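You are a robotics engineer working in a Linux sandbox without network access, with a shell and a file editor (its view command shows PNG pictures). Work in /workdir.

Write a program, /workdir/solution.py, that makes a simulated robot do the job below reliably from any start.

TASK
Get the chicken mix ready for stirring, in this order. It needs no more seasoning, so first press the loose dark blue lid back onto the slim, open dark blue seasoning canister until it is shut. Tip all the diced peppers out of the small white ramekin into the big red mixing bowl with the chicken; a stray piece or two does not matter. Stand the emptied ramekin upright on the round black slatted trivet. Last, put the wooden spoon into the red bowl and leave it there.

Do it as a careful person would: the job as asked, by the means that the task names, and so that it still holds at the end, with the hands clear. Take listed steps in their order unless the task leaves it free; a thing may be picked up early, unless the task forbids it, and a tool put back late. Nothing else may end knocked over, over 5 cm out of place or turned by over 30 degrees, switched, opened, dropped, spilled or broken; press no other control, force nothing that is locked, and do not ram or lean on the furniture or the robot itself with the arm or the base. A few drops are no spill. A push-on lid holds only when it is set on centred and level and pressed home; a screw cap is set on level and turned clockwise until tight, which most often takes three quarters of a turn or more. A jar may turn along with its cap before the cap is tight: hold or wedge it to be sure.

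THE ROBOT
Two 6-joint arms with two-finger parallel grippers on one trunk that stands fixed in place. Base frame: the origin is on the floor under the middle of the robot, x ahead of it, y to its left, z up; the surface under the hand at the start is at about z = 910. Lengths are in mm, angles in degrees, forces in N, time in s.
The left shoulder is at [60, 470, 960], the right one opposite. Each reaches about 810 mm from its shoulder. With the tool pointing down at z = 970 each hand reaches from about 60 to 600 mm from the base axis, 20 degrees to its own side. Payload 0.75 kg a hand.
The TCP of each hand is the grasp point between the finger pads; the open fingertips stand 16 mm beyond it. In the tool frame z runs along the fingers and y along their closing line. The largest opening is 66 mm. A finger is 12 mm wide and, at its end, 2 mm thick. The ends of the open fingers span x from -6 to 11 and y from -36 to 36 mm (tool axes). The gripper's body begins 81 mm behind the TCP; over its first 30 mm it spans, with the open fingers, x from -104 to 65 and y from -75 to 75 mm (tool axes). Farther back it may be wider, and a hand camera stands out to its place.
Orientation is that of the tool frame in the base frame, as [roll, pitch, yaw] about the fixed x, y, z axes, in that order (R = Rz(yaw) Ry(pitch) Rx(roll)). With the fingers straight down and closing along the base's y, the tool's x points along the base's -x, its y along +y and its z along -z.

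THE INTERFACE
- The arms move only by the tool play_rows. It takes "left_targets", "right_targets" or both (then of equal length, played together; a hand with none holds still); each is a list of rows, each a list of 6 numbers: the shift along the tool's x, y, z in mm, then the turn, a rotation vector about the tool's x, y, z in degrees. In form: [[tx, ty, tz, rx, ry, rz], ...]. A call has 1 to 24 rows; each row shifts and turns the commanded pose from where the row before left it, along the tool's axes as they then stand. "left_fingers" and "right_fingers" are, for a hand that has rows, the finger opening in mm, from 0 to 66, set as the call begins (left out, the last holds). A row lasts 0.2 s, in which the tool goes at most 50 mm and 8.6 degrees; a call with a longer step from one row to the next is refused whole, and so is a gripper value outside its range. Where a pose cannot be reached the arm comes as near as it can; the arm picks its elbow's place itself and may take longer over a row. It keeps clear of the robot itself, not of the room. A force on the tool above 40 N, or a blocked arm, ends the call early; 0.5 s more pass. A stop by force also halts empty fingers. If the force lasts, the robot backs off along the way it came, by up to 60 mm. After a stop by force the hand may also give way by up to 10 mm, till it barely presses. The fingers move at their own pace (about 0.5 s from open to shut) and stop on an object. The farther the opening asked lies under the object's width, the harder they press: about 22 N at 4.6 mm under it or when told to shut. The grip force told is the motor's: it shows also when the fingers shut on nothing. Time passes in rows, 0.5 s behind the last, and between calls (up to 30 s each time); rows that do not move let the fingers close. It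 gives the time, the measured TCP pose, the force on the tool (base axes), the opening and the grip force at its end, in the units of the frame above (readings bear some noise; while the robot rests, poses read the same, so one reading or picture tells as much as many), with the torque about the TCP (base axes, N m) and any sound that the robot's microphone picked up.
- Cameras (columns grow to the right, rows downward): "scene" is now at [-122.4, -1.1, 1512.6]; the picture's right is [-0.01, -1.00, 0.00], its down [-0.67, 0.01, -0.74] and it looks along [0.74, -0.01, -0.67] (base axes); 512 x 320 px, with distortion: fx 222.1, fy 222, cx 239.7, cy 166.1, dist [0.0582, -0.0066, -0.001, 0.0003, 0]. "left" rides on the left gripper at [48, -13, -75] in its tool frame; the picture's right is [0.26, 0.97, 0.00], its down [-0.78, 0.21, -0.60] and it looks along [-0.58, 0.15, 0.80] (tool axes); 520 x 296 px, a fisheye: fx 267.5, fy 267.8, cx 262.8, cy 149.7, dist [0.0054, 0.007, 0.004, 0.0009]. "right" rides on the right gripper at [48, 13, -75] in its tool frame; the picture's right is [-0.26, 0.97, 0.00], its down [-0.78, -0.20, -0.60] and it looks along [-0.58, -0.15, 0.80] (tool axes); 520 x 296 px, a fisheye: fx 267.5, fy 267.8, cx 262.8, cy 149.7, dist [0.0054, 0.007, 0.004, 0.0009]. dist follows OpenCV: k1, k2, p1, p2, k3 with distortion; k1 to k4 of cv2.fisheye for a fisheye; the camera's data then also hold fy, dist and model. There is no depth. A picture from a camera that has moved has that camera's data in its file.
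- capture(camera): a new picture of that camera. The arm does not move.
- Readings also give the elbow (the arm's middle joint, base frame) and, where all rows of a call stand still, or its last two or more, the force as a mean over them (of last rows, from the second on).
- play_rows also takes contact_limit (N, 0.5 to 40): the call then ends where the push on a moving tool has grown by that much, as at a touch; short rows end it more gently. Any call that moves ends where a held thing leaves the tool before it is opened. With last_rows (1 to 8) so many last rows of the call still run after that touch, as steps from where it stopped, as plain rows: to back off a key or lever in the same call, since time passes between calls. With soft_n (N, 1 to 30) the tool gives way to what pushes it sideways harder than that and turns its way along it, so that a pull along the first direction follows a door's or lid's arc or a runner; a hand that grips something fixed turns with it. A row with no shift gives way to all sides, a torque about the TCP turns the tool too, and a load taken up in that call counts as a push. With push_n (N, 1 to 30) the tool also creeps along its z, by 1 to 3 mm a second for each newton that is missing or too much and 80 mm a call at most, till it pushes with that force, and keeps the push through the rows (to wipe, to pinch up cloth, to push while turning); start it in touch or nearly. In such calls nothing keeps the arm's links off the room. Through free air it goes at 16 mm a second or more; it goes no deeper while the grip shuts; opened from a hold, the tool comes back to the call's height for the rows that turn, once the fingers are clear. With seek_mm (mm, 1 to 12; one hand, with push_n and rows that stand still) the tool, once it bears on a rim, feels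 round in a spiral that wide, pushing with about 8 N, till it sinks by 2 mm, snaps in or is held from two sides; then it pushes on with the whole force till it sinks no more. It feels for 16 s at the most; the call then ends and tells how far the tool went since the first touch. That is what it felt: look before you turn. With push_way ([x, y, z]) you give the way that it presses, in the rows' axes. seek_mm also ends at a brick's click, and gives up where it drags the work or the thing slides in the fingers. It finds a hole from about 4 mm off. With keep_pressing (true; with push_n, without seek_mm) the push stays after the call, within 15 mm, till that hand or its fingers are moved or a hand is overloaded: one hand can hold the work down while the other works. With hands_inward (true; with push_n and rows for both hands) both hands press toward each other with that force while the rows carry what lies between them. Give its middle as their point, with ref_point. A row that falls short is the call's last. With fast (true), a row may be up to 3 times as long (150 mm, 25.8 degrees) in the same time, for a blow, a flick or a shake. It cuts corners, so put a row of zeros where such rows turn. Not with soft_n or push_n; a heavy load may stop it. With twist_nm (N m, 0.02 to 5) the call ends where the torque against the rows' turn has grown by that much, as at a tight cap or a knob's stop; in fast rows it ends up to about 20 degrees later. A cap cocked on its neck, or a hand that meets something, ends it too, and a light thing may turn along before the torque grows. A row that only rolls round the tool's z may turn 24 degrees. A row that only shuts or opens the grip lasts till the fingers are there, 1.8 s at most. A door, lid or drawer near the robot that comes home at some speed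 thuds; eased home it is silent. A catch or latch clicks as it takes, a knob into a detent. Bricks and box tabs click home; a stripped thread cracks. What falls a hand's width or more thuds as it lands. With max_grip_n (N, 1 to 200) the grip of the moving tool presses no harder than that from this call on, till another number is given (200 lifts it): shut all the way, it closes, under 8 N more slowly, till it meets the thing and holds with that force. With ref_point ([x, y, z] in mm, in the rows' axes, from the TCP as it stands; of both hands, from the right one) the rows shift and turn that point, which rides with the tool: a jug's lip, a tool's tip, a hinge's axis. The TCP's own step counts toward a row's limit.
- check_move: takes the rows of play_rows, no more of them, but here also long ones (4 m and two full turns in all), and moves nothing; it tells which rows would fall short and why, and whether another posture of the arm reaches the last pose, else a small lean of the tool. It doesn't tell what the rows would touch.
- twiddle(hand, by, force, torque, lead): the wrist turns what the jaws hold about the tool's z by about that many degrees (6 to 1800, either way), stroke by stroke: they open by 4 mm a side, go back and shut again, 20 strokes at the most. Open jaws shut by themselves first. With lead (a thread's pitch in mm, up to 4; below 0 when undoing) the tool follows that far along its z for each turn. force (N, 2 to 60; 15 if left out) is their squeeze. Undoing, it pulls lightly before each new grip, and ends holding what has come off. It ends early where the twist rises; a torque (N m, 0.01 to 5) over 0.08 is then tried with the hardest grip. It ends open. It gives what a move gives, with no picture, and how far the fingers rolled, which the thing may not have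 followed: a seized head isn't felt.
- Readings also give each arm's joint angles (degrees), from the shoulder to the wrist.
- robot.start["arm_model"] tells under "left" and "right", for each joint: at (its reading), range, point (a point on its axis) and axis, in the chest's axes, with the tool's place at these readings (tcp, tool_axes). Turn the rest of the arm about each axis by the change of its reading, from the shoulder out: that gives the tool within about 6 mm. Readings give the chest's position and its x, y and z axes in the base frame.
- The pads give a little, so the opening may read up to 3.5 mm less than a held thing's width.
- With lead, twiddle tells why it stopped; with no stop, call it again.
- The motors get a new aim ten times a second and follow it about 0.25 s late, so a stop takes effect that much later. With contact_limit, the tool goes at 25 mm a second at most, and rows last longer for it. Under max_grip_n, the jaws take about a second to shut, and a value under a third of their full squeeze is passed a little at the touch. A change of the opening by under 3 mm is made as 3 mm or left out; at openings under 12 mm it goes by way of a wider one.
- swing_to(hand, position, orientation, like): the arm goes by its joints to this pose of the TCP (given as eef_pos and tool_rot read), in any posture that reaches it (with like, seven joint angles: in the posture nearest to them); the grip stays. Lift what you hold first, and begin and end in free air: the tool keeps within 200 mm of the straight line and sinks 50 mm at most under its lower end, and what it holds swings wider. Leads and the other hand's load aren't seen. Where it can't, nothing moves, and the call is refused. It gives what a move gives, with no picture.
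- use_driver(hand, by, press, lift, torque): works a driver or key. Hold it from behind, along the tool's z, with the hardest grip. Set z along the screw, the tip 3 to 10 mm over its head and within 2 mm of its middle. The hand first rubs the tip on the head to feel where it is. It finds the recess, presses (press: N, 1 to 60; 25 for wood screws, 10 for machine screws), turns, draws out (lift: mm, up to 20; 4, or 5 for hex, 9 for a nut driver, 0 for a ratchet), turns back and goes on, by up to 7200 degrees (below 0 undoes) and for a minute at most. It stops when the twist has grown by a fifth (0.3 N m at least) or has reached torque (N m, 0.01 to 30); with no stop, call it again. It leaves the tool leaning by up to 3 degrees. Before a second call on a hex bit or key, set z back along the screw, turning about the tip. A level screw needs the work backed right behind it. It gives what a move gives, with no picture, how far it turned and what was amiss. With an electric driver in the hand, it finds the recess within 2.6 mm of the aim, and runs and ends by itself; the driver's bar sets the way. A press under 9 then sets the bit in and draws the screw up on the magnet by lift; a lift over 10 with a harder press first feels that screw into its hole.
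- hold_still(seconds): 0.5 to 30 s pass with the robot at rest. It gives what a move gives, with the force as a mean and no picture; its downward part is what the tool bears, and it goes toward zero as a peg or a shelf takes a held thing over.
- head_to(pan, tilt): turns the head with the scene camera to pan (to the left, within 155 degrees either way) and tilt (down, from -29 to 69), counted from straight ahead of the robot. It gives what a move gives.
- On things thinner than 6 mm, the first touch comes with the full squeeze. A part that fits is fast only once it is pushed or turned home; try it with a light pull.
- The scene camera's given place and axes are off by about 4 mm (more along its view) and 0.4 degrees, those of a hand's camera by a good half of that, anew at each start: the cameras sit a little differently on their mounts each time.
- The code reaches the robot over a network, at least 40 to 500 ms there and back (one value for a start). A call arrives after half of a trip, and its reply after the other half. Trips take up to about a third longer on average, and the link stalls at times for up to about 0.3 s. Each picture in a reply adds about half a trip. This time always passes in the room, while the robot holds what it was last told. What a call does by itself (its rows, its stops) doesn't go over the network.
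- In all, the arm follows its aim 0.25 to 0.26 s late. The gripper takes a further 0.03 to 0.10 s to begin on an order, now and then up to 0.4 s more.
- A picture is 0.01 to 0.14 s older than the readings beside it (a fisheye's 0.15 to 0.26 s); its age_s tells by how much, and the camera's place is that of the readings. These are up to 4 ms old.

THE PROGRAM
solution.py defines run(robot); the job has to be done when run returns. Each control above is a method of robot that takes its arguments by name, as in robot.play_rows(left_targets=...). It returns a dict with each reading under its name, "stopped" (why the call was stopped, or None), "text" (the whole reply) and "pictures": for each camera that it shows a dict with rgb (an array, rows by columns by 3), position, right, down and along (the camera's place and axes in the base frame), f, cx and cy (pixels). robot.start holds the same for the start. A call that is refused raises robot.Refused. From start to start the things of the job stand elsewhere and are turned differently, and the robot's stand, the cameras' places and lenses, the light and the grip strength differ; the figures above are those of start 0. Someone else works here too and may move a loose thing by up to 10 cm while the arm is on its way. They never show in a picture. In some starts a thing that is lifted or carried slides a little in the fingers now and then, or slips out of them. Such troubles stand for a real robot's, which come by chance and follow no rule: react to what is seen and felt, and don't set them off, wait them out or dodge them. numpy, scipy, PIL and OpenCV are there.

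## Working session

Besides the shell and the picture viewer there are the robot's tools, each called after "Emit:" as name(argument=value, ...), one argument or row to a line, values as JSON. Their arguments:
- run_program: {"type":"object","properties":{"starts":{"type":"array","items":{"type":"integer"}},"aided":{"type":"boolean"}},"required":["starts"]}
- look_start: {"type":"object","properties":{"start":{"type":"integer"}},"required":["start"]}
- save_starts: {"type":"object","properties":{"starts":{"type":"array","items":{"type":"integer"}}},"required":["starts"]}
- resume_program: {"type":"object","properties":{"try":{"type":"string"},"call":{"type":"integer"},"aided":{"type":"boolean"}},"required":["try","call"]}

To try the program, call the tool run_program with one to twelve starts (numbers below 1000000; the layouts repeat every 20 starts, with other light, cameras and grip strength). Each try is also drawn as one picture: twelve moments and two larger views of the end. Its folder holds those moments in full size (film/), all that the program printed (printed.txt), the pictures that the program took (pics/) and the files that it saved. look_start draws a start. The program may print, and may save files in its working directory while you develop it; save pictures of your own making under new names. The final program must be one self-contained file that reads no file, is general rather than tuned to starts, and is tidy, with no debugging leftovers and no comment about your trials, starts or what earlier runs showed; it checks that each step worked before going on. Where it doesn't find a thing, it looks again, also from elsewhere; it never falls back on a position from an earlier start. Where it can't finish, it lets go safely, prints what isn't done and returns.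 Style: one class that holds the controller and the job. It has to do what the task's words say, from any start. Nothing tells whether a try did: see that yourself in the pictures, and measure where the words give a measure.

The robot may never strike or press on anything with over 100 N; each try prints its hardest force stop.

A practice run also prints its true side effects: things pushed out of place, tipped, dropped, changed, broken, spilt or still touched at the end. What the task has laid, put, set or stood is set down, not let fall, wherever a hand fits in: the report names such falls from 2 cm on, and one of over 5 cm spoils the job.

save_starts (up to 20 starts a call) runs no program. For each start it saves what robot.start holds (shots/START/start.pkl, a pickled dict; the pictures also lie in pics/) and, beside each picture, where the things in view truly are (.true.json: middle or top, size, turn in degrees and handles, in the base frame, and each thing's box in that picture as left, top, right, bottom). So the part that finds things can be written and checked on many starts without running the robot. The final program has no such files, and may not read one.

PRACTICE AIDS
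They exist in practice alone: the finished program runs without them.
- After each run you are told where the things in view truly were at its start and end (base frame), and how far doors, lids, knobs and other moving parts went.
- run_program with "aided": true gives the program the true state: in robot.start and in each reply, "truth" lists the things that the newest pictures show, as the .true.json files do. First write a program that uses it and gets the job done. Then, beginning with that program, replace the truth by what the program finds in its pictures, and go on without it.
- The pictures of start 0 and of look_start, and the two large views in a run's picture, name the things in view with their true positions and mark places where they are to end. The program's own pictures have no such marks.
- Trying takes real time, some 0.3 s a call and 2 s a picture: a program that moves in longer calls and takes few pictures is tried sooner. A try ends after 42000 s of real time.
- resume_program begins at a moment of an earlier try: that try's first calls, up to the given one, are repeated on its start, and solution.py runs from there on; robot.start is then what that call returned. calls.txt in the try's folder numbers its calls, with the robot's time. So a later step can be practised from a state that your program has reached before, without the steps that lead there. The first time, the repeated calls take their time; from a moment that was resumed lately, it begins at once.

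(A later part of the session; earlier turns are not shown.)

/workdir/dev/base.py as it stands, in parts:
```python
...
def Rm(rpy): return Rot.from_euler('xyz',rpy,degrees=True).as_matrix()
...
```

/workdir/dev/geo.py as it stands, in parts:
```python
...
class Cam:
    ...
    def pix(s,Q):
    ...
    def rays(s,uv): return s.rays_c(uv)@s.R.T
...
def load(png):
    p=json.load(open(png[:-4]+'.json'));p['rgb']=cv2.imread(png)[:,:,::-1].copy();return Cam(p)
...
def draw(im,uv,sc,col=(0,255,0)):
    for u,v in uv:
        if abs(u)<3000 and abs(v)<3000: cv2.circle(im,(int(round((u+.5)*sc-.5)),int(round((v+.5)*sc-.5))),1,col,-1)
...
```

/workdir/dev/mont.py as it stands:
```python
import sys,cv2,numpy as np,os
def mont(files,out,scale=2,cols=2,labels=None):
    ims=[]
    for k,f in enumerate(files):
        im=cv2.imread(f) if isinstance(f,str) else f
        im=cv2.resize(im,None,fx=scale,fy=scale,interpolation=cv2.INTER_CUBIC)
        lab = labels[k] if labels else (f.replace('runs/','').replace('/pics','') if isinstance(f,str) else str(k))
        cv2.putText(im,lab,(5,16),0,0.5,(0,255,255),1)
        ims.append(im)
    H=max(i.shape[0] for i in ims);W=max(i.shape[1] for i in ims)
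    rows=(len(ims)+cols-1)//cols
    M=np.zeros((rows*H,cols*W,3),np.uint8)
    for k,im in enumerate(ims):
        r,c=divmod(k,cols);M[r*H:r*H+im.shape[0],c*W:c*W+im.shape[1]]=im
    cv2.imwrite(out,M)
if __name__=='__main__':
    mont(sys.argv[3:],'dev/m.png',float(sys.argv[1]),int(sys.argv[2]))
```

```bash
cd /workdir/dev; cat > kin.py <<'EOF'
import numpy as np
from scipy.spatial.transform import Rotation as Rot
class Kin:
    def __init__(s,m):
        k=[0,1,3,4,5,6]
        s.at=np.array(m['at'])[k]; s.pt=np.array(m['point'])[k]+[0,0,960]; s.ax=np.array(m['axis'])[k]
        s.ax/=np.linalg.norm(s.ax,axis=1)[:,None]; s.rng=np.array(m['range'])[k]
        s.p0=np.array(m['tcp'])+[0,0,960]; u,_,vt=np.linalg.svd(np.array(m['tool_axes']).T); s.R0=u@vt
    def fk(s,q,jac=False):
        R=np.eye(3);t=np.zeros(3);A=[];P=[]
        for j in range(6):
            A.append(R@s.ax[j]);P.append(R@s.pt[j]+t)
            Rj=Rot.from_rotvec(s.ax[j]*(q[j]-s.at[j]),degrees=True).as_matrix()
            t=t+R@(s.pt[j]-Rj@s.pt[j]);R=R@Rj
        p=R@s.p0+t
        if jac:
            A=np.array(A);P=np.array(P)
            return p,R@s.R0,np.vstack([np.cross(A,p-P).T*np.pi/180,A.T]),P
        return p,R@s.R0
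    def ik(s,p,R,q):
        q=np.array(q,float)
        for _ in range(40):
            a,B,J,_=s.fk(q,True); e=np.r_[p-a,Rot.from_matrix(R@B.T).as_rotvec(degrees=True)]
            d=np.linalg.solve(J.T@J+1e-4*np.eye(6),J.T@e); q+=d*min(1,20/(abs(d).max()+1e-9))
            if abs(d).max()<1e-4:break
        return q
EOF
cat > t2.py <<'EOF'
from base import *; from kin import *
st,log=pickle.load(open('../runs/003_start4/log.pkl','rb'))
K=Kin(st['arm_model']['right'])
np.set_printoptions(precision=2)
for i,r in enumerate(log):
    if 'cmd' not in r: continue
    h,p,R=r['cmd']; q=np.array(r['right_joint angles'])[[0,1,3,4,5,6]]
    pm=np.array(r['right_eef_pos']);Rr=Rm(r['right_tool_rot'])
    qm=K.ik(pm,Rr,q);qc=K.ik(p,R,q)
    if (i<45 or 77<i<124) and (i%2 or i>110 or i<10): print(i,round(r['t'],1),p,'err',np.round(pm-p,1),'qerr',qc-qm,'F',r['right_ft_force'], 'dq',np.round(abs(qm-q).max(),2))
print(K.pt,K.ax,K.at)
EOF
python3 t2.py
```

```text
0 1.9 [ 380. -480. 1000.] err [-0.5 -0.8  5.3] qerr [ 0.09  0.62  0.36  0.08 -0.48  0.28] F [2.5, 1.7, 6.0] dq 0.11
1 3.5 [ 380. -480. 1000.] err [-0.2 -0.7  4.2] qerr [ 0.08  0.52  0.25  0.08 -0.27  0.26] F [1.4, 1.2, 6.1] dq 0.09
3 5.8 [ 380. -480. 1000.] err [ 0.  -0.8  3.2] qerr [0.03 0.51 0.06 0.18 0.03 0.19] F [2.5, 0.0, 6.7] dq 0.08
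5 8.0 [ 380. -480. 1000.] err [-0.2 -0.8  2.8] qerr [0.03 0.47 0.03 0.19 0.   0.19] F [-2.5, -0.1, 1.4] dq 0.09
7 10.3 [ 380. -480. 1000.] err [-0.4 -0.8  2.5] qerr [ 0.03  0.43  0.02  0.19 -0.04  0.19] F [-0.1, 0.3, 2.7] dq 0.09
9 11.8 [ 382. -480. 1000.] err [-2.1 -0.7  1.1] qerr [ 0.02  0.62 -0.47  0.19  0.15  0.18] F [-6.4, 1.7, 1.2] dq 0.11
11 13.8 [ 386. -480. 1000.] err [-3.2 -1.3 -0.7] qerr [ 0.19  0.55 -0.75  0.1   0.2   0.36] F [-12.4, 0.5, -4.7] dq 0.06
13 15.8 [ 390. -480. 1000.] err [-2.8 -0.9 -0.4] qerr [ 0.11  0.56 -0.71  0.1   0.25  0.29] F [-11.9, -1.4, -5.0] dq 0.07
15 17.9 [ 390. -480. 1000.] err [-0.1 -1.1 -0.2] qerr [ 0.14  0.13 -0.19  0.1   0.26  0.31] F [-3.8, -0.4, -0.7] dq 0.09
17 20.0 [ 386. -480. 1000.] err [ 3.1 -0.7 -1.4] qerr [ 0.04 -0.63  0.43  0.1   0.2   0.22] F [10.0, -1.7, 3.8] dq 0.05
19 22.1 [ 382. -480. 1000.] err [ 1.5 -0.6 -4.6] qerr [ 0.02 -0.92  0.11  0.13  0.11  0.19] F [14.1, -1.1, 3.0] dq 0.03
21 24.1 [ 378. -480. 1000.] err [ 1.8 -0.6 -4.7] qerr [ 0.02 -0.98  0.15  0.13  0.13  0.19] F [13.2, 0.1, 2.8] dq 0.08
23 26.1 [ 374. -480. 1000.] err [ 1.9 -0.3 -4.6] qerr [-0.03 -1.    0.17  0.13  0.13  0.14] F [14.1, 0.1, 3.5] dq 0.07
25 28.2 [ 370. -480. 1000.] err [ 3.6 -0.2 -3.9] qerr [-0.06 -1.22  0.54  0.12  0.08  0.11] F [13.6, -1.1, 1.8] dq 0.05
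27 30.3 [ 370. -480. 1000.] err [ 1.4 -0.1 -4.1] qerr [-0.07 -0.88  0.14  0.13  0.05  0.1 ] F [6.8, -1.0, -1.7] dq 0.05
29 32.3 [ 374. -480. 1000.] err [-2.3  0.  -3.6] qerr [-0.06 -0.11 -0.59  0.12  0.1   0.11] F [-9.1, -0.8, -5.5] dq 0.05
31 34.3 [ 378. -480. 1000.] err [-2.   0.  -0.1] qerr [-0.05  0.37 -0.42  0.1   0.05  0.13] F [-11.7, -0.9, -6.6] dq 0.07
33 36.5 [ 382. -480. 1000.] err [-2.5 -0.5 -0.3] qerr [ 0.04  0.45 -0.55  0.1   0.11  0.22] F [-11.9, 0.8, -5.1] dq 0.04
35 38.6 [ 386. -480. 1000.] err [-1.  -0.5  0. ] qerr [ 0.03  0.25 -0.28  0.1   0.13  0.21] F [-12.3, -0.1, -6.2] dq 0.07
37 40.7 [ 390. -480. 1000.] err [-1.6 -0.6 -0.5] qerr [ 0.05  0.27 -0.4   0.1   0.14  0.23] F [-12.0, -0.2, -5.5] dq 0.06
39 44.5 [ 392. -480. 1000.] err [-0.8 -0.8  0.7] qerr [ 0.09  0.3  -0.2   0.1   0.11  0.27] F [-10.3, 0.7, -4.2] dq 0.04
41 50.1 [ 392. -480. 1000.] err [-0.3 -1.1  1.1] qerr [ 0.14  0.22 -0.04  0.1   0.02  0.32] F [-6.7, 1.4, -2.8] dq 0.08
43 53.9 [ 392. -478. 1000.] err [-0.1 -3.2  1.2] qerr [ 0.5   0.18  0.03  0.1  -0.01  0.58] F [-4.4, -1.4, -0.6] dq 0.03
79 97.7 [ 392. -468. 1006.] err [-1.2 -0.1 -5.3] qerr [-0.04 -0.36 -0.62  0.1   0.39  0.14] F [-7.1, -0.2, -7.6] dq 0.07
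81 99.8 [ 392. -468. 1010.] err [-0.5  0.  -4.7] qerr [-0.06 -0.46 -0.4   0.1   0.26  0.12] F [-6.7, -0.2, -8.4] dq 0.06
83 101.8 [ 392. -468. 1010.] err [-0.6  0.  -3.3] qerr [-0.06 -0.45 -0.13  0.1  -0.11  0.12] F [4.4, 0.1, 1.2] dq 0.04
85 103.9 [ 392. -468. 1006.] err [0.8 0.  0.5] qerr [-0.06 -0.32  0.46  0.1  -0.44  0.12] F [6.6, -0.4, 4.6] dq 0.11
87 105.9 [ 392. -468. 1002.] err [1.6 0.  2.7] qerr [-0.06 -0.13  0.67  0.1  -0.44  0.12] F [5.1, -0.5, 6.8] dq 0.04
89 108.0 [ 392. -468.  998.] err [0.5 0.1 2. ] qerr [-0.08  0.05  0.33  0.1  -0.28  0.1 ] F [5.5, 0.3, 6.4] dq 0.1
91 110.0 [ 392. -468.  994.] err [ 1.1 -0.1  3.6] qerr [-0.04  0.21  0.47  0.1  -0.28  0.13] F [1.9, 0.3, 7.5] dq 0.07
93 112.1 [ 392. -468.  990.] err [ 2.  -0.8  3.9] qerr [ 0.08  0.13  0.62  0.1  -0.25  0.15] F [2.2, 1.3, 7.3] dq 0.06
95 114.1 [ 392. -468.  990.] err [ 1.5 -0.9  1.7] qerr [0.1  0.06 0.27 0.1  0.07 0.17] F [-4.9, 1.5, -0.3] dq 0.08
97 116.2 [ 392. -468.  994.] err [-0.7 -1.3 -2.1] qerr [ 0.16 -0.16 -0.24  0.1   0.09  0.24] F [-6.7, 0.0, -5.9] dq 0.04
99 118.2 [ 392. -468.  998.] err [-1.9 -1.3 -4.4] qerr [ 0.16 -0.29 -0.54  0.1   0.13  0.24] F [-4.9, -1.0, -7.5] dq 0.05
101 120.3 [ 392. -468. 1002.] err [-1.2 -1.1 -4.8] qerr [ 0.13 -0.48 -0.39  0.1   0.08  0.31] F [-6.4, -1.8, -7.8] dq 0.1
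103 122.4 [ 392. -468. 1006.] err [-1.1 -1.  -5.9] qerr [ 0.11 -0.6  -0.48  0.1   0.18  0.29] F [-4.6, -0.7, -8.7] dq 0.09
105 124.4 [ 392. -468. 1010.] err [-0.9 -0.5 -6.2] qerr [ 0.03 -0.7  -0.42  0.1   0.12  0.21] F [-3.7, -0.9, -8.7] dq 0.08
107 128.3 [ 392. -468. 1012.] err [ 0.7 -0.6 -5.3] qerr [ 0.04 -0.76 -0.17  0.1   0.23  0.23] F [-3.4, -1.3, -5.9] dq 0.06
109 133.9 [ 392. -468. 1012.] err [ 0.9 -0.5 -4.4] qerr [ 0.03 -0.7  -0.07  0.1   0.17  0.31] F [1.6, -0.4, -2.8] dq 0.1
111 137.8 [ 392. -468. 1012.] err [ 0.9  0.9 -3.9] qerr [-0.39 -0.62 -0.06  0.4   0.18 -0.26] F [4.4, 0.9, -0.7] dq 0.08
112 138.8 [ 392. -468. 1012.] err [ 0.9  1.  -3.9] qerr [-0.41 -0.62 -0.05  0.41  0.18 -0.28] F [7.0, 1.6, 0.4] dq 0.03
113 139.8 [ 392. -468. 1012.] err [ 0.5  0.8 -3.7] qerr [-0.38 -0.6  -0.03  0.41  0.05 -0.25] F [0.6, 0.1, -4.4] dq 0.07
114 140.9 [ 392. -468. 1012.] err [-0.2 -1.1 -3.4] qerr [ 0.36 -0.6   0.01 -0.29 -0.23  0.61] F [-3.4, -0.7, -5.6] dq 0.05
115 141.9 [ 392. -468. 1012.] err [-0.1 -0.4 -3.5] qerr [ 0.19 -0.62  0.01 -0.2  -0.2   0.42] F [4.7, -0.9, 0.8] dq 0.06
116 143.0 [ 392. -468. 1012.] err [-0.1 -1.1 -3.4] qerr [ 0.37 -0.61  0.02 -0.3  -0.22  0.62] F [-0.9, -0.4, -2.7] dq 0.09
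117 144.0 [ 392. -468. 1012.] err [ 0.  -0.8 -3.3] qerr [ 0.14 -0.62  0.06 -0.01 -0.23  0.25] F [-0.3, -2.3, -1.8] dq 0.1
118 145.0 [ 392. -468. 1012.] err [ 0.2 -0.3 -2.8] qerr [ 0.24 -0.57  0.11 -0.31 -0.22  0.5 ] F [-0.5, 0.0, -2.6] dq 0.06
119 146.1 [ 392. -468. 1012.] err [ 0.3 -0.6 -2.6] qerr [ 0.17 -0.58  0.15 -0.12 -0.25  0.4 ] F [4.1, -1.9, 0.2] dq 0.07
120 147.1 [ 392. -468. 1012.] err [ 0.1  0.3 -2.8] qerr [-0.22 -0.57  0.09  0.29 -0.23 -0.07] F [6.4, 0.7, 2.0] dq 0.04
121 148.0 [ 392. -468. 1012.] err [ 0.1  0.7 -3. ] qerr [-0.18 -0.57  0.06  0.09 -0.19  0.01] F [10.1, 1.5, 4.4] dq 0.07
122 149.1 [ 392. -468. 1012.] err [ 0.   0.  -3.1] qerr [-0.24 -0.56  0.02  0.4  -0.17 -0.11] F [5.3, 1.4, 3.1] dq 0.04
123 150.1 [ 392. -468. 1012.] err [-0.1  0.2 -3. ] qerr [-0.1  -0.08 -0.49  0.1   0.57  0.09] F [-3.2, 1.6, -4.7] dq 0.06
[[  60.  -470.   911.9]
 [  60.  -470.   960. ]
 [  17.5 -470.1 1262.9]
 [ 207.2 -469.8 1326.2]
 [ 302.  -469.7 1357.9]
 [ 301.2 -469.9 1253.2]] [[ 0.    0.    1.  ]
 [-0.    1.    0.  ]
 [-0.    1.    0.  ]
 [ 0.95  0.    0.32]
 [-0.    1.   -0.  ]
 [-0.01 -0.   -1.  ]] [  0.07 -19.22  90.75  -0.14 108.9   -0.23]
```

```bash
cd /workdir; ls runs/003_start4/pics/*.png; python3 dev/mont.py 1.5 2 $(ls runs/003_start4/pics/*.png | grep -v 000_)
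```

```text
runs/003_start4/pics/000_left.png
runs/003_start4/pics/000_right.png
runs/003_start4/pics/000_scene.png
runs/003_start4/pics/003_right.png
runs/003_start4/pics/006_right.png
runs/003_start4/pics/008_right.png
runs/003_start4/pics/010_right.png
runs/003_start4/pics/179_scene.png
runs/003_start4/pics/181_scene.png
```

View /workdir/dev/m.png

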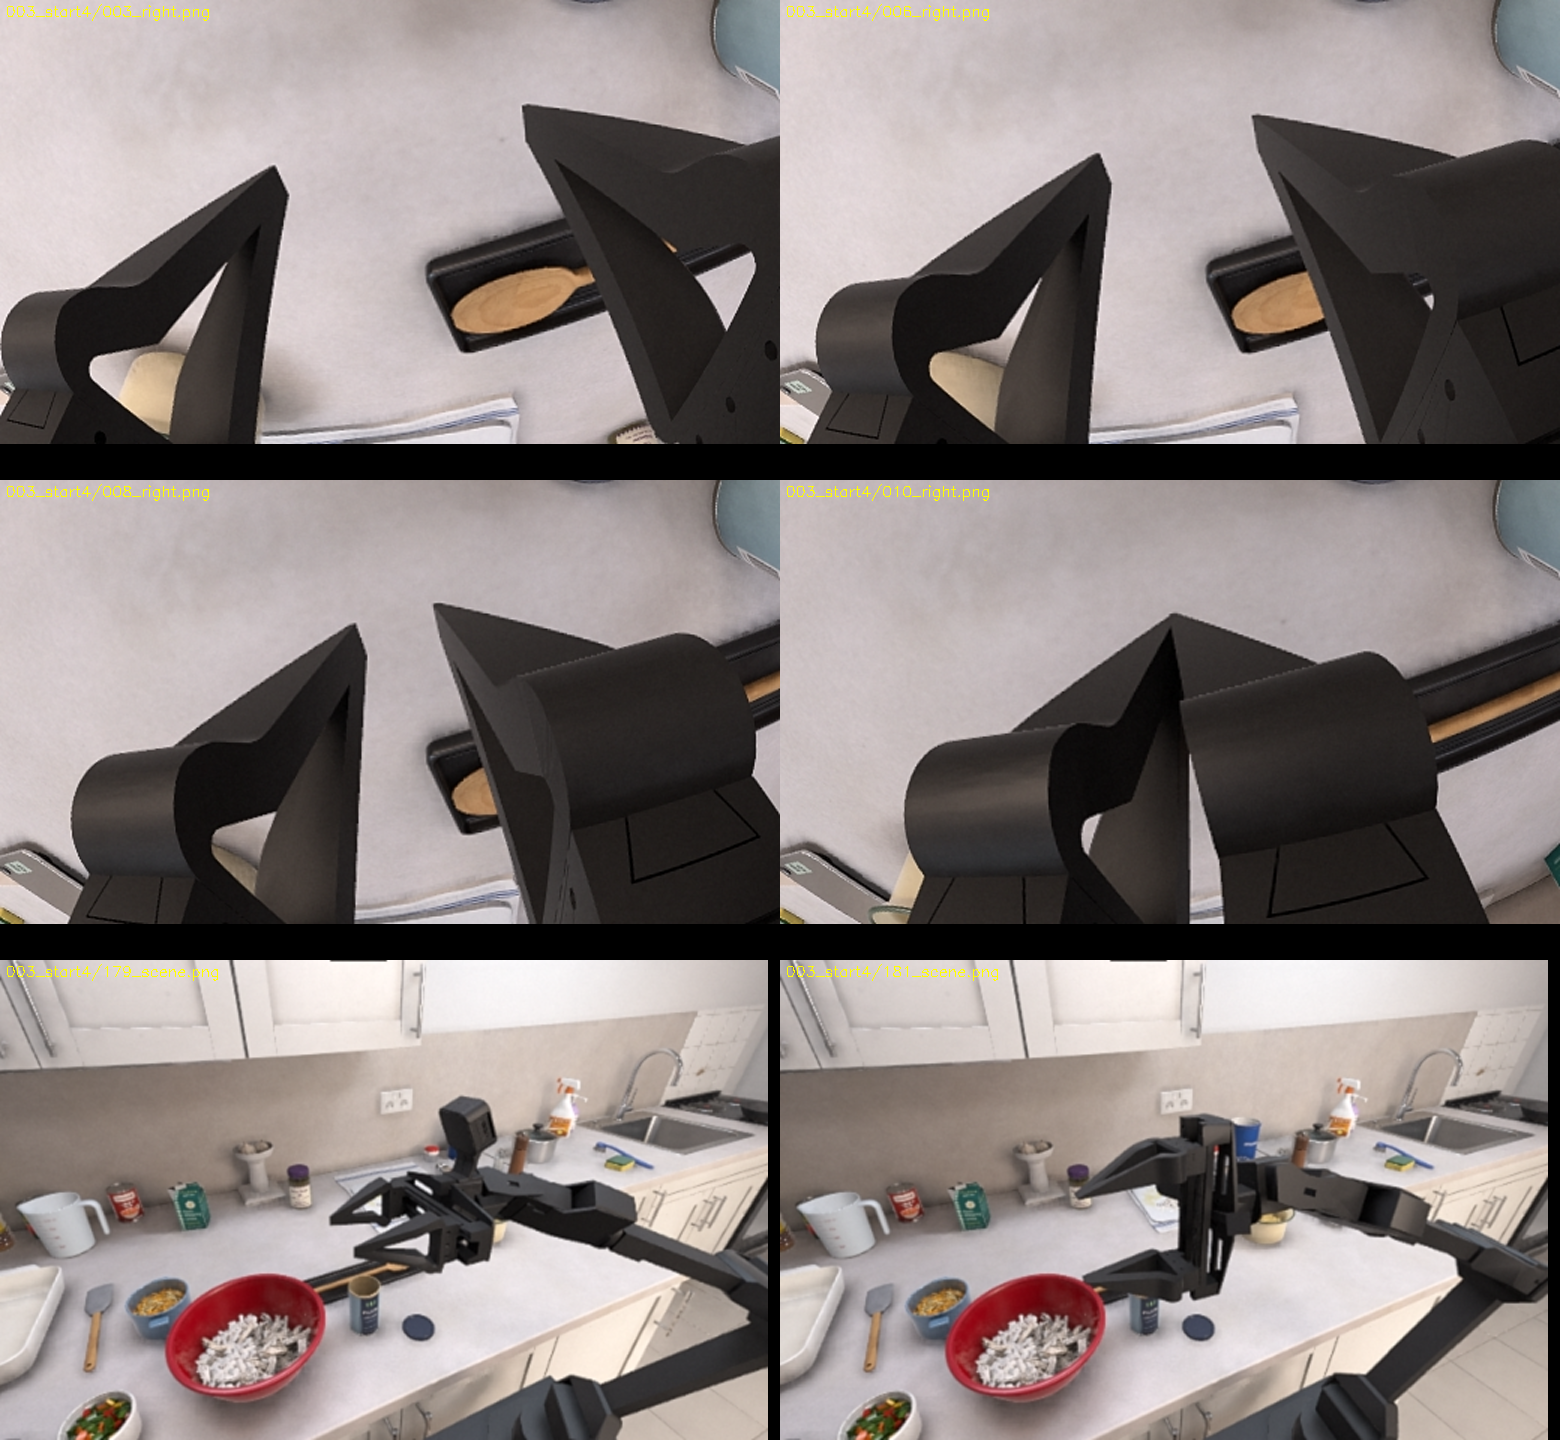

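```bash
cd /workdir/dev; cat > t3.py <<'EOF'
from geo import *; from mont import mont
np.set_printoptions(precision=2,suppress=True)
ims=[]
def tool_cam(r,h):
    c=Cam(r['pictures'][h]); st=r.get('state',r)
    R=Rm(st[h+'_tool_rot']);p=np.array(st[h+'_eef_pos'])
    c.p=R.T@(c.p-p); c.R=R.T@c.R; return c
for i in range(0,20,3):
    s=pickle.load(open(f'../shots/{i}/start.pkl','rb'))
    for h in ('right','left'):
        c=tool_cam(s,h); print(i,h,c.p,c.R[:,0],c.R[:,2])
st,log=pickle.load(open('../runs/003_start4/log.pkl','rb'))
caps=[r for r in log if r['pictures']]
c=tool_cam(st,'right');print(c.p, caps[0].keys(), caps[0]['text'])
def ony(uv,y):
    d=c.rays(np.array(uv)/1.5-.17);return c.p+d*(y-c.p[1])/d[1]
for uv in [(275,166),(288,195),(257,440),(150,285),(72,290),(55,335)]: print(uv,ony(uv,-33))
for uv in [(523,105),(526,141),(655,420)]: print(uv,ony(uv,33))
print([r['state']['right_width'] for r in caps])
im=c.rgb[:,:,::-1]
ims=[cv2.resize(im[90:150,150:220],None,fx=8,fy=8,interpolation=cv2.INTER_CUBIC),cv2.resize(im[55:115,330:400],None,fx=8,fy=8,interpolation=cv2.INTER_CUBIC)]
im=cv2.imread('../runs/002_start0/pics/004_right.png');ims.append(cv2.resize(im[45:175,210:360],None,fx=4,fy=4,interpolation=cv2.INTER_CUBIC))
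im=cv2.imread('../runs/002_start0/pics/008_right.png');ims.append(cv2.resize(im[20:180,220:370],None,fx=3.5,fy=3.5,interpolation=cv2.INTER_CUBIC))
mont(ims,'m.png',1,2)
EOF
python3 t3.py
```

```text
0 right [ 47.66  11.37 -74.75] [-0.25  0.97  0.  ] [-0.58 -0.15  0.8 ]
0 left [ 48.14 -12.22 -74.27] [0.26 0.97 0.  ] [-0.58  0.15  0.8 ]
3 right [ 47.22  13.78 -74.8 ] [-0.26  0.97 -0.  ] [-0.58 -0.15  0.8 ]
3 left [ 47.34 -13.12 -73.81] [ 0.26  0.97 -0.  ] [-0.58  0.15  0.8 ]
6 right [ 47.77  13.8  -74.79] [-0.26  0.97  0.  ] [-0.58 -0.15  0.8 ]
6 left [ 47.55 -12.5  -74.49] [0.25 0.97 0.  ] [-0.58  0.15  0.8 ]
9 right [ 46.38  13.09 -74.82] [-0.25  0.97  0.  ] [-0.58 -0.15  0.8 ]
9 left [ 47.79 -13.34 -73.99] [0.26 0.97 0.  ] [-0.58  0.15  0.8 ]
12 right [ 46.58  11.79 -74.86] [-0.26  0.97  0.  ] [-0.58 -0.15  0.8 ]
12 left [ 48.39 -12.5  -74.  ] [0.25 0.97 0.  ] [-0.58  0.15  0.8 ]
15 right [ 47.05  11.59 -74.93] [-0.25  0.97 -0.  ] [-0.58 -0.15  0.8 ]
15 left [ 48.54 -12.72 -73.96] [ 0.26  0.97 -0.  ] [-0.58  0.15  0.8 ]
18 right [ 46.47  12.44 -75.08] [-0.26  0.97  0.  ] [-0.58 -0.15  0.8 ]
18 left [ 47.99 -12.85 -73.99] [0.26 0.97 0.  ] [-0.58  0.15  0.8 ]
[ 48.58  11.84 -74.88] dict_keys(['stopped', 'text', 'taken', 'pictures', 'state']) taken
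(275, 166) [  8.31 -33.    20.08]
(288, 195) [ -1.33 -33.    19.8 ]
(257, 440) [-15.98 -33.   -45.58]
(150, 285) [ 21.16 -33.   -38.73]
(72, 290) [ 30.9  -33.   -49.59]
(55, 335) [ 29.52 -33.   -55.57]
(523, 105) [12.15 33.   12.1 ]
(526, 141) [ 2.03 33.   13.25]
(655, 420) [ -2.89  33.   -57.36]
[66.0, 40.0, 19.9, 0.0, 65.8, 65.8]
```

View /workdir/dev/m.png

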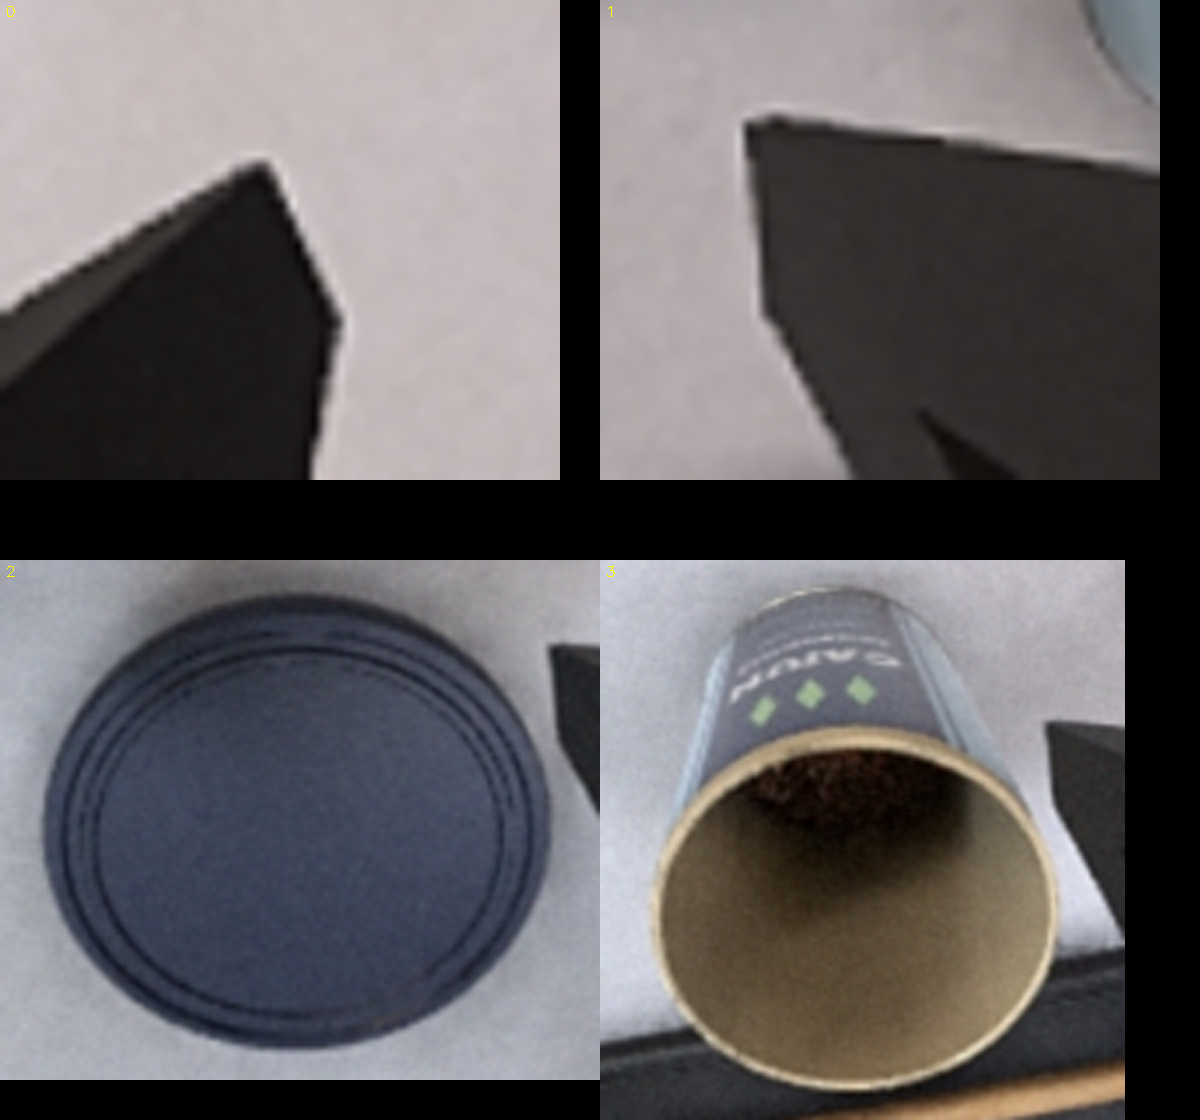

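```bash
cd /workdir/dev; cat > t4.py <<'EOF'
from base import *; from kin import *
st,log=pickle.load(open('../runs/003_start4/log.pkl','rb'))
K=Kin(st['arm_model']['right'])
np.set_printoptions(precision=2)
E=[];T=[]
for i,r in enumerate(log[:-4]):
    if 'cmd' not in r: continue
    h,p,R=r['cmd']; q=np.array(r['right_joint angles'])[[0,1,3,4,5,6]]
    pm=np.array(r['right_eef_pos']);Rr=Rm(r['right_tool_rot'])
    qm=K.ik(pm,Rr,q);qc=K.ik(p,R,q)
    J=K.fk(qm,True)[2].copy(); J[:3]*=180/np.pi/1000
    T.append(J.T@np.r_[r['right_ft_force'],r['right_torque']]);E.append(qc-qm)
E=np.array(E);T=np.array(T)
import matplotlib; matplotlib.use('Agg'); import matplotlib.pyplot as plt
f,a=plt.subplots(6,1,figsize=(12,10))
for j in range(6):
    a[j].plot(E[:,j],'.-'); b=a[j].twinx(); b.plot(-T[:,j],'r.-')
    print(j,np.polyfit(E[:,j],-T[:,j],1),np.corrcoef(E[:,j],-T[:,j])[0,1])
plt.tight_layout();plt.savefig('m.png',dpi=90)
EOF
python3 t4.py
```

```text
Traceback (most recent call last):
  File "/workdir/dev/t4.py", line 14, in <module>
    import matplotlib; matplotlib.use('Agg'); import matplotlib.pyplot as plt
    ^^^^^^^^^^^^^^^^^
ModuleNotFoundError: No module named 'matplotlib'
```

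```bash
cd /workdir/dev; cat > plot.py <<'EOF'
import numpy as np, cv2
def plot(panels,out='m.png',W=1200,H=150):
    M=np.full((H*len(panels),W,3),255,np.uint8); cols=[(200,0,0),(0,0,220),(0,150,0),(0,0,0),(200,0,200)]
    for k,ys in enumerate(panels):
        lo=min(np.nanmin(y) for y in ys);hi=max(np.nanmax(y) for y in ys)+1e-9
        f=lambda y:k*H+H-8-(y-lo)/(hi-lo)*(H-16)
        if lo<0<hi: cv2.line(M,(0,int(f(0))),(W,int(f(0))),(200,200,200))
        for c,y in zip(cols,ys):
            pts=np.stack([np.linspace(50,W-5,len(y)),f(np.asarray(y))],1).astype(np.int32);cv2.polylines(M,[pts],False,c,1,cv2.LINE_AA)
        cv2.putText(M,'%.2f'%hi,(0,k*H+14),0,.4,(0,0,0));cv2.putText(M,'%.2f'%lo,(0,k*H+H-4),0,.4,(0,0,0))
    cv2.imwrite(out,M)
EOF
sed -i '/^import matplotlib/,$d' t4.py; cat >> t4.py <<'EOF'
from plot import plot
P=[]
for j in range(6):
    k=np.polyfit(E[:,j],-T[:,j],1);print(j,k,np.corrcoef(E[:,j],-T[:,j])[0,1])
    P.append([E[:,j],-T[:,j]/T[:,j].std()*E[:,j].std()])
plot(P)
EOF
python3 t4.py
```

```text
0 [0.95 0.01] 0.47502691209148895
1 [ 0.25 -0.21] 0.11822311737816547
2 [ 6.32 -0.37] 0.7865187049277118
3 [-0.23  0.05] -0.10640905232893248
4 [-1.39 -0.24] -0.23713783795502202
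5 [ 0.09 -0.01] 0.4836358794876753
```

View /workdir/dev/m.png

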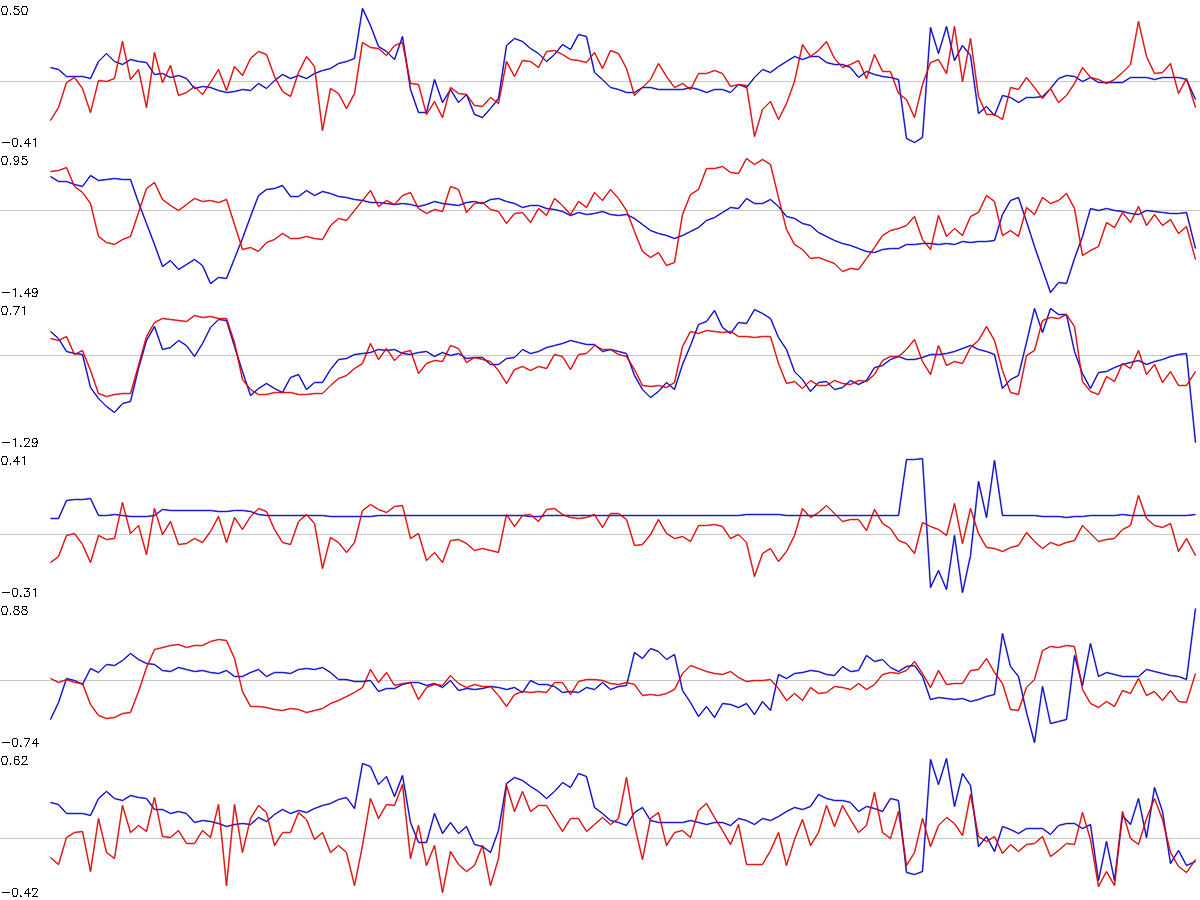

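```bash
cd /workdir/dev; cat > t5.py <<'EOF'
# finger outline from many start pictures
from geo import *; from mont import mont
from scipy.optimize import least_squares
from scipy.ndimage import map_coordinates, gaussian_filter
np.set_printoptions(precision=2,suppress=True,linewidth=160)
def tool_cam(r,h):
    c=Cam(r['pictures'][h]); st=r.get('state',r)
    R=Rm(st[h+'_tool_rot']);p=np.array(st[h+'_eef_pos'])
    c.p=R.T@(c.p-p); c.R=R.T@c.R; c.w=st[h+'_width']; return c
cams=[];grp=[]
for i in range(20):
    s=pickle.load(open(f'../shots/{i}/start.pkl','rb'))
    for h in ('right','left'): cams.append(tool_cam(s,h));grp.append(len(grp))
st,log=pickle.load(open('../runs/003_start4/log.pkl','rb'))
for r in [r for r in log if r['pictures']][:3]:
    c=tool_cam(r,'right');c.p=cams[8].p;c.R=cams[8].R;cams.append(c);grp.append(8)
# g: xa, xb, zt, front x at z=-30, back x at z=-15, back y at tip, back y at z=-15, gap
g0=np.array([10,0,16,-6,18,1.5,9,0.])
def segs(g,w):
    out=[]
    for s in (-1,1):
        y=s*(w/2+g[7])
        A=np.array([g[0],y,g[2]]);Bp=np.array([g[1],y,g[2]]);C=np.array([g[3],y,-30])
        A2=np.array([g[0],y+s*g[5],g[2]]);D=np.array([g[4],y+s*g[6],-15])
        inside=np.array([5,y,0])
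        for P,Q,lo,hi,n in ((A,Bp,.2,.8,8),(Bp,C,.08,.9,14),(A2,D,.12,.9,14)):
            t=np.linspace(lo,hi,n)[:,None];out.append((P+t*(Q-P),np.tile((Q-P)/np.linalg.norm(Q-P),(n,1)),np.tile(inside,(n,1))))
    return [np.vstack(x) for x in zip(*out)]
def pj(c,d,P): return c.pix((P-c.p-d[:3])@c.R@Rot.from_rotvec(d[3:],degrees=True).as_matrix())
def meas(c,d,g,rng):
    P,T,I=segs(g,c.w);u=pj(c,d,P);t=pj(c,d,P+.5*T)-u;t/=np.linalg.norm(t,axis=1)[:,None];n=np.stack([-t[:,1],t[:,0]],1)
    n*=np.sign(((u-pj(c,d,I))*n).sum(1))[:,None]
    L=gaussian_filter(c.rgb.mean(2),.7);s=np.arange(-rng,rng+.01,.25)
    q=u[:,None]+n[:,None]*s[None,:,None];v=map_coordinates(L,[q[...,1],q[...,0]],order=1,mode='nearest')
    G=gaussian_filter(v,(0,2),order=(0,1));k=G.argmax(1)
    return u+n*s[k][:,None],n,G.max(1)>2
g=g0;D=np.zeros((40,6))
for rng in (12,6,3,3):
    M=[meas(c,D[k],g,rng) for c,k in zip(cams,grp)]
    def res(x):
        g=x[:8];D=x[8:].reshape(-1,6)
        r=[((pj(c,D[k],segs(g,c.w)[0])-m[0])*m[1]).sum(1)*m[2] for c,k,m in zip(cams,grp,M)]
        return np.r_[np.concatenate(r)/.3,(D/[1.3,1.3,1.3,.15,.15,.15]).ravel(),(g-g0)/[5,5,2,5,8,1,5,1]]
    from scipy.sparse import lil_matrix
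    n=72;S=lil_matrix((len(cams)*n+248,248));S[:,:8]=1
    for i,k in enumerate(grp):S[i*n:i*n+n,8+6*k:14+6*k]=1
    for k in range(240):S[len(cams)*n+k,8+k]=1
    o=least_squares(res,np.r_[g,D.ravel()],loss='soft_l1',jac_sparsity=S,max_nfev=25);g=o.x[:8];D=o.x[8:].reshape(-1,6)
    print(g,np.median(abs(o.fun[:len(cams)*n]))*.3,D.mean(0),D.std(0))
print(np.array([cams[k].p+D[k,:3] for k in range(0,40,2)]).T)
print(D[::2].mean(0),D[1::2].mean(0))
print(np.mean([o.fun[i*n:i*n+n] for i in range(0,40,2)],0)*.3)
EOF
time python3 t5.py
```

```text
[  6.82  -3.74  21.36 -11.64  16.1    0.55  10.14   1.32] 0.15025426787522114 [ 0.18 -0.01  0.21  0.22  0.1  -0.01] [1.41 2.38 2.94 0.4  1.35 0.53]
[  6.51  -3.83  20.64 -12.03  15.57   1.18  10.58   1.12] 0.1143310728970835 [ 0.16  0.01  0.19  0.13  0.09 -0.01] [1.73 3.44 2.86 0.25 1.71 0.52]
[  6.54  -3.68  20.07 -11.79  15.53   1.47  10.5    0.96] 0.05238310292943963 [ 0.12  0.05  0.14  0.12  0.05 -0.02] [1.73 3.54 2.83 0.21 1.76 0.51]
[  6.54  -3.73  20.02 -11.88  15.55   1.3   10.22   0.99] 0.036987193056656945 [ 0.09 -0.    0.07  0.1   0.07 -0.03] [1.72 3.48 2.81 0.17 1.71 0.52]
[[ 45.92  46.3   47.83  48.59  47.18  49.91  49.05  48.04  46.6   48.81  50.31  47.3   47.48  48.76  45.94  49.9   48.22  47.77  48.45  45.83]
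 [  8.47   7.41   9.     7.46   8.34  10.43   9.08   9.91   8.04   9.49  10.47   9.19  11.35  11.24  10.8    9.93  11.09   7.79  10.39   9.67]
 [-74.49 -70.7  -75.39 -75.54 -76.06 -76.77 -76.33 -74.92 -71.21 -74.27 -76.3  -72.65 -77.14 -78.26 -71.06 -74.08 -72.42 -74.49 -73.64 -71.65]]
[ 0.35 -3.14  0.5   0.11  1.76  0.46] [-0.17  3.14 -0.36  0.09 -1.62 -0.52]
[ 0.06  0.03 -0.02 -0.02  0.    0.   -0.01 -0.05  0.1   0.11  0.06  0.06  0.06  0.06  0.03 -0.02  0.02 -0.08 -0.05 -0.09 -0.13 -0.1   0.09  0.06 -0.01 -0.01
  0.    0.01 -0.    0.01  0.03 -0.02  0.05 -0.01  0.   -0.11 -0.08 -0.07 -0.05 -0.02 -0.04 -0.01 -0.01 -0.03 -0.06 -0.03 -0.01 -0.01  0.01 -0.08  0.03  0.03
 -0.08  0.06  0.06  0.08  0.18  0.29  0.01 -0.01  0.03  0.01  0.02 -0.14 -0.12  0.05  0.03 -0.    0.04  0.1   0.07  0.09]
real	0m10.595s
user	0m10.539s
sys	0m0.142s
```

```bash
cd /workdir/dev; python3 - <<'EOF'
s=open('t5.py').read()
s=s.replace("g0=np.array([10,0,16,-6,18,1.5,9,0.])","g0=np.array([10,0,16,-6,18,1.5,9,0.,16,0,0])")
s=s.replace("Bp=np.array([g[1],y,g[2]]);C=np.array([g[3],y,-30])","Bp=np.array([g[1],y+s*g[10],g[8]]);C=np.array([g[3],y+s*g[9],-30])")
s=s.replace("x[:8]","x[:11]").replace("x[8:]","x[11:]").replace("248","251").replace("S[:,:8]","S[:,:11]").replace("8+6*k:14+6*k","11+6*k:17+6*k").replace("8+k]","11+k]")
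s=s.replace("[5,5,2,5,8,1,5,1]","[5,5,2,5,8,1,5,2,3,3,1]").replace("[1.3,1.3,1.3,.15,.15,.15]","[1.6,1.6,2.2,.15,.15,.15]").replace("max_nfev=25","max_nfev=40,x_scale='jac'")
s+="""
ims=[]
for i in (0,1,8,9,40,42):
    c=cams[i];im=cv2.resize(c.rgb[:,:,::-1],None,fx=1.5,fy=1.5,interpolation=cv2.INTER_CUBIC)
    draw(im,pj(c,D[grp[i]],segs(g,c.w)[0]),1.5);draw(im,pj(c,0*D[grp[i]],segs(g,c.w)[0]),1.5,(0,0,255));ims.append(im)
mont(ims,'m.png',1,2)
"""
open('t5.py','w').write(s)
EOF
time python3 t5.py
```

```text
[  8.97  -0.43  17.17 -14.55  16.17   1.2   12.96   0.32  16.13   3.16  -0.46] 0.13270328214768246 [ 0.76  0.05 -0.65  0.06  0.06 -0.  ] [1.51 1.23 2.85 0.37 0.64 0.23]
[  8.32  -1.24  16.95 -17.79  14.9    2.23  15.46   0.06  16.75   4.38  -0.12] 0.09387425356981266 [ 0.22  0.11 -0.08  0.02  0.03 -0.02] [1.86 1.67 2.81 0.24 0.29 0.17]
[  8.16  -1.38  16.81 -18.09  14.73   2.49  15.49   0.06  16.58   4.47  -0.11] 0.05860449245755305 [ 0.13  0.12 -0.16  0.02  0.02 -0.03] [1.88 1.66 2.8  0.23 0.25 0.17]
[  8.18  -1.38  16.74 -18.08  14.72   2.52  15.56   0.03  16.59   4.48  -0.09] 0.023223878237709817 [ 0.12  0.12 -0.14  0.02  0.01 -0.02] [1.88 1.65 2.8  0.23 0.24 0.17]
[[ 45.7   46.33  47.85  48.89  47.52  49.93  49.22  48.07  46.65  49.05  50.61  47.32  47.24  48.55  45.74  50.27  48.12  48.    48.52  45.63]
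 [ 11.28   9.96  12.25   9.9   11.08  14.12  12.29  13.26  10.63  12.73  14.09  12.28  14.83  14.44  14.33  13.23  14.8   10.72  14.38  13.01]
 [-75.04 -71.2  -75.67 -75.94 -76.14 -76.76 -76.44 -75.12 -71.66 -74.35 -76.21 -72.96 -77.21 -78.39 -71.22 -74.09 -72.41 -74.77 -73.5  -71.98]]
[ 0.4   0.06  0.32 -0.    0.01 -0.02] [-0.16  0.18 -0.61  0.04  0.01 -0.03]
[-0.03 -0.04 -0.1  -0.05 -0.02  0.01  0.01 -0.    0.07  0.08  0.1   0.07  0.05  0.04  0.04  0.04 -0.04  0.01 -0.03 -0.02 -0.07  0.02  0.06  0.01 -0.    0.01
  0.06 -0.01 -0.    0.   -0.01  0.01  0.01  0.03 -0.02  0.    0.02  0.04 -0.01  0.    0.   -0.   -0.   -0.05  0.03  0.03  0.01  0.04 -0.09 -0.    0.01  0.02
 -0.   -0.04 -0.05  0.    0.02  0.01  0.04  0.04  0.01 -0.   -0.08 -0.1   0.03 -0.03 -0.02 -0.02 -0.    0.02 -0.01 -0.02]
real	0m11.487s
user	0m11.561s
sys	0m0.124s
```

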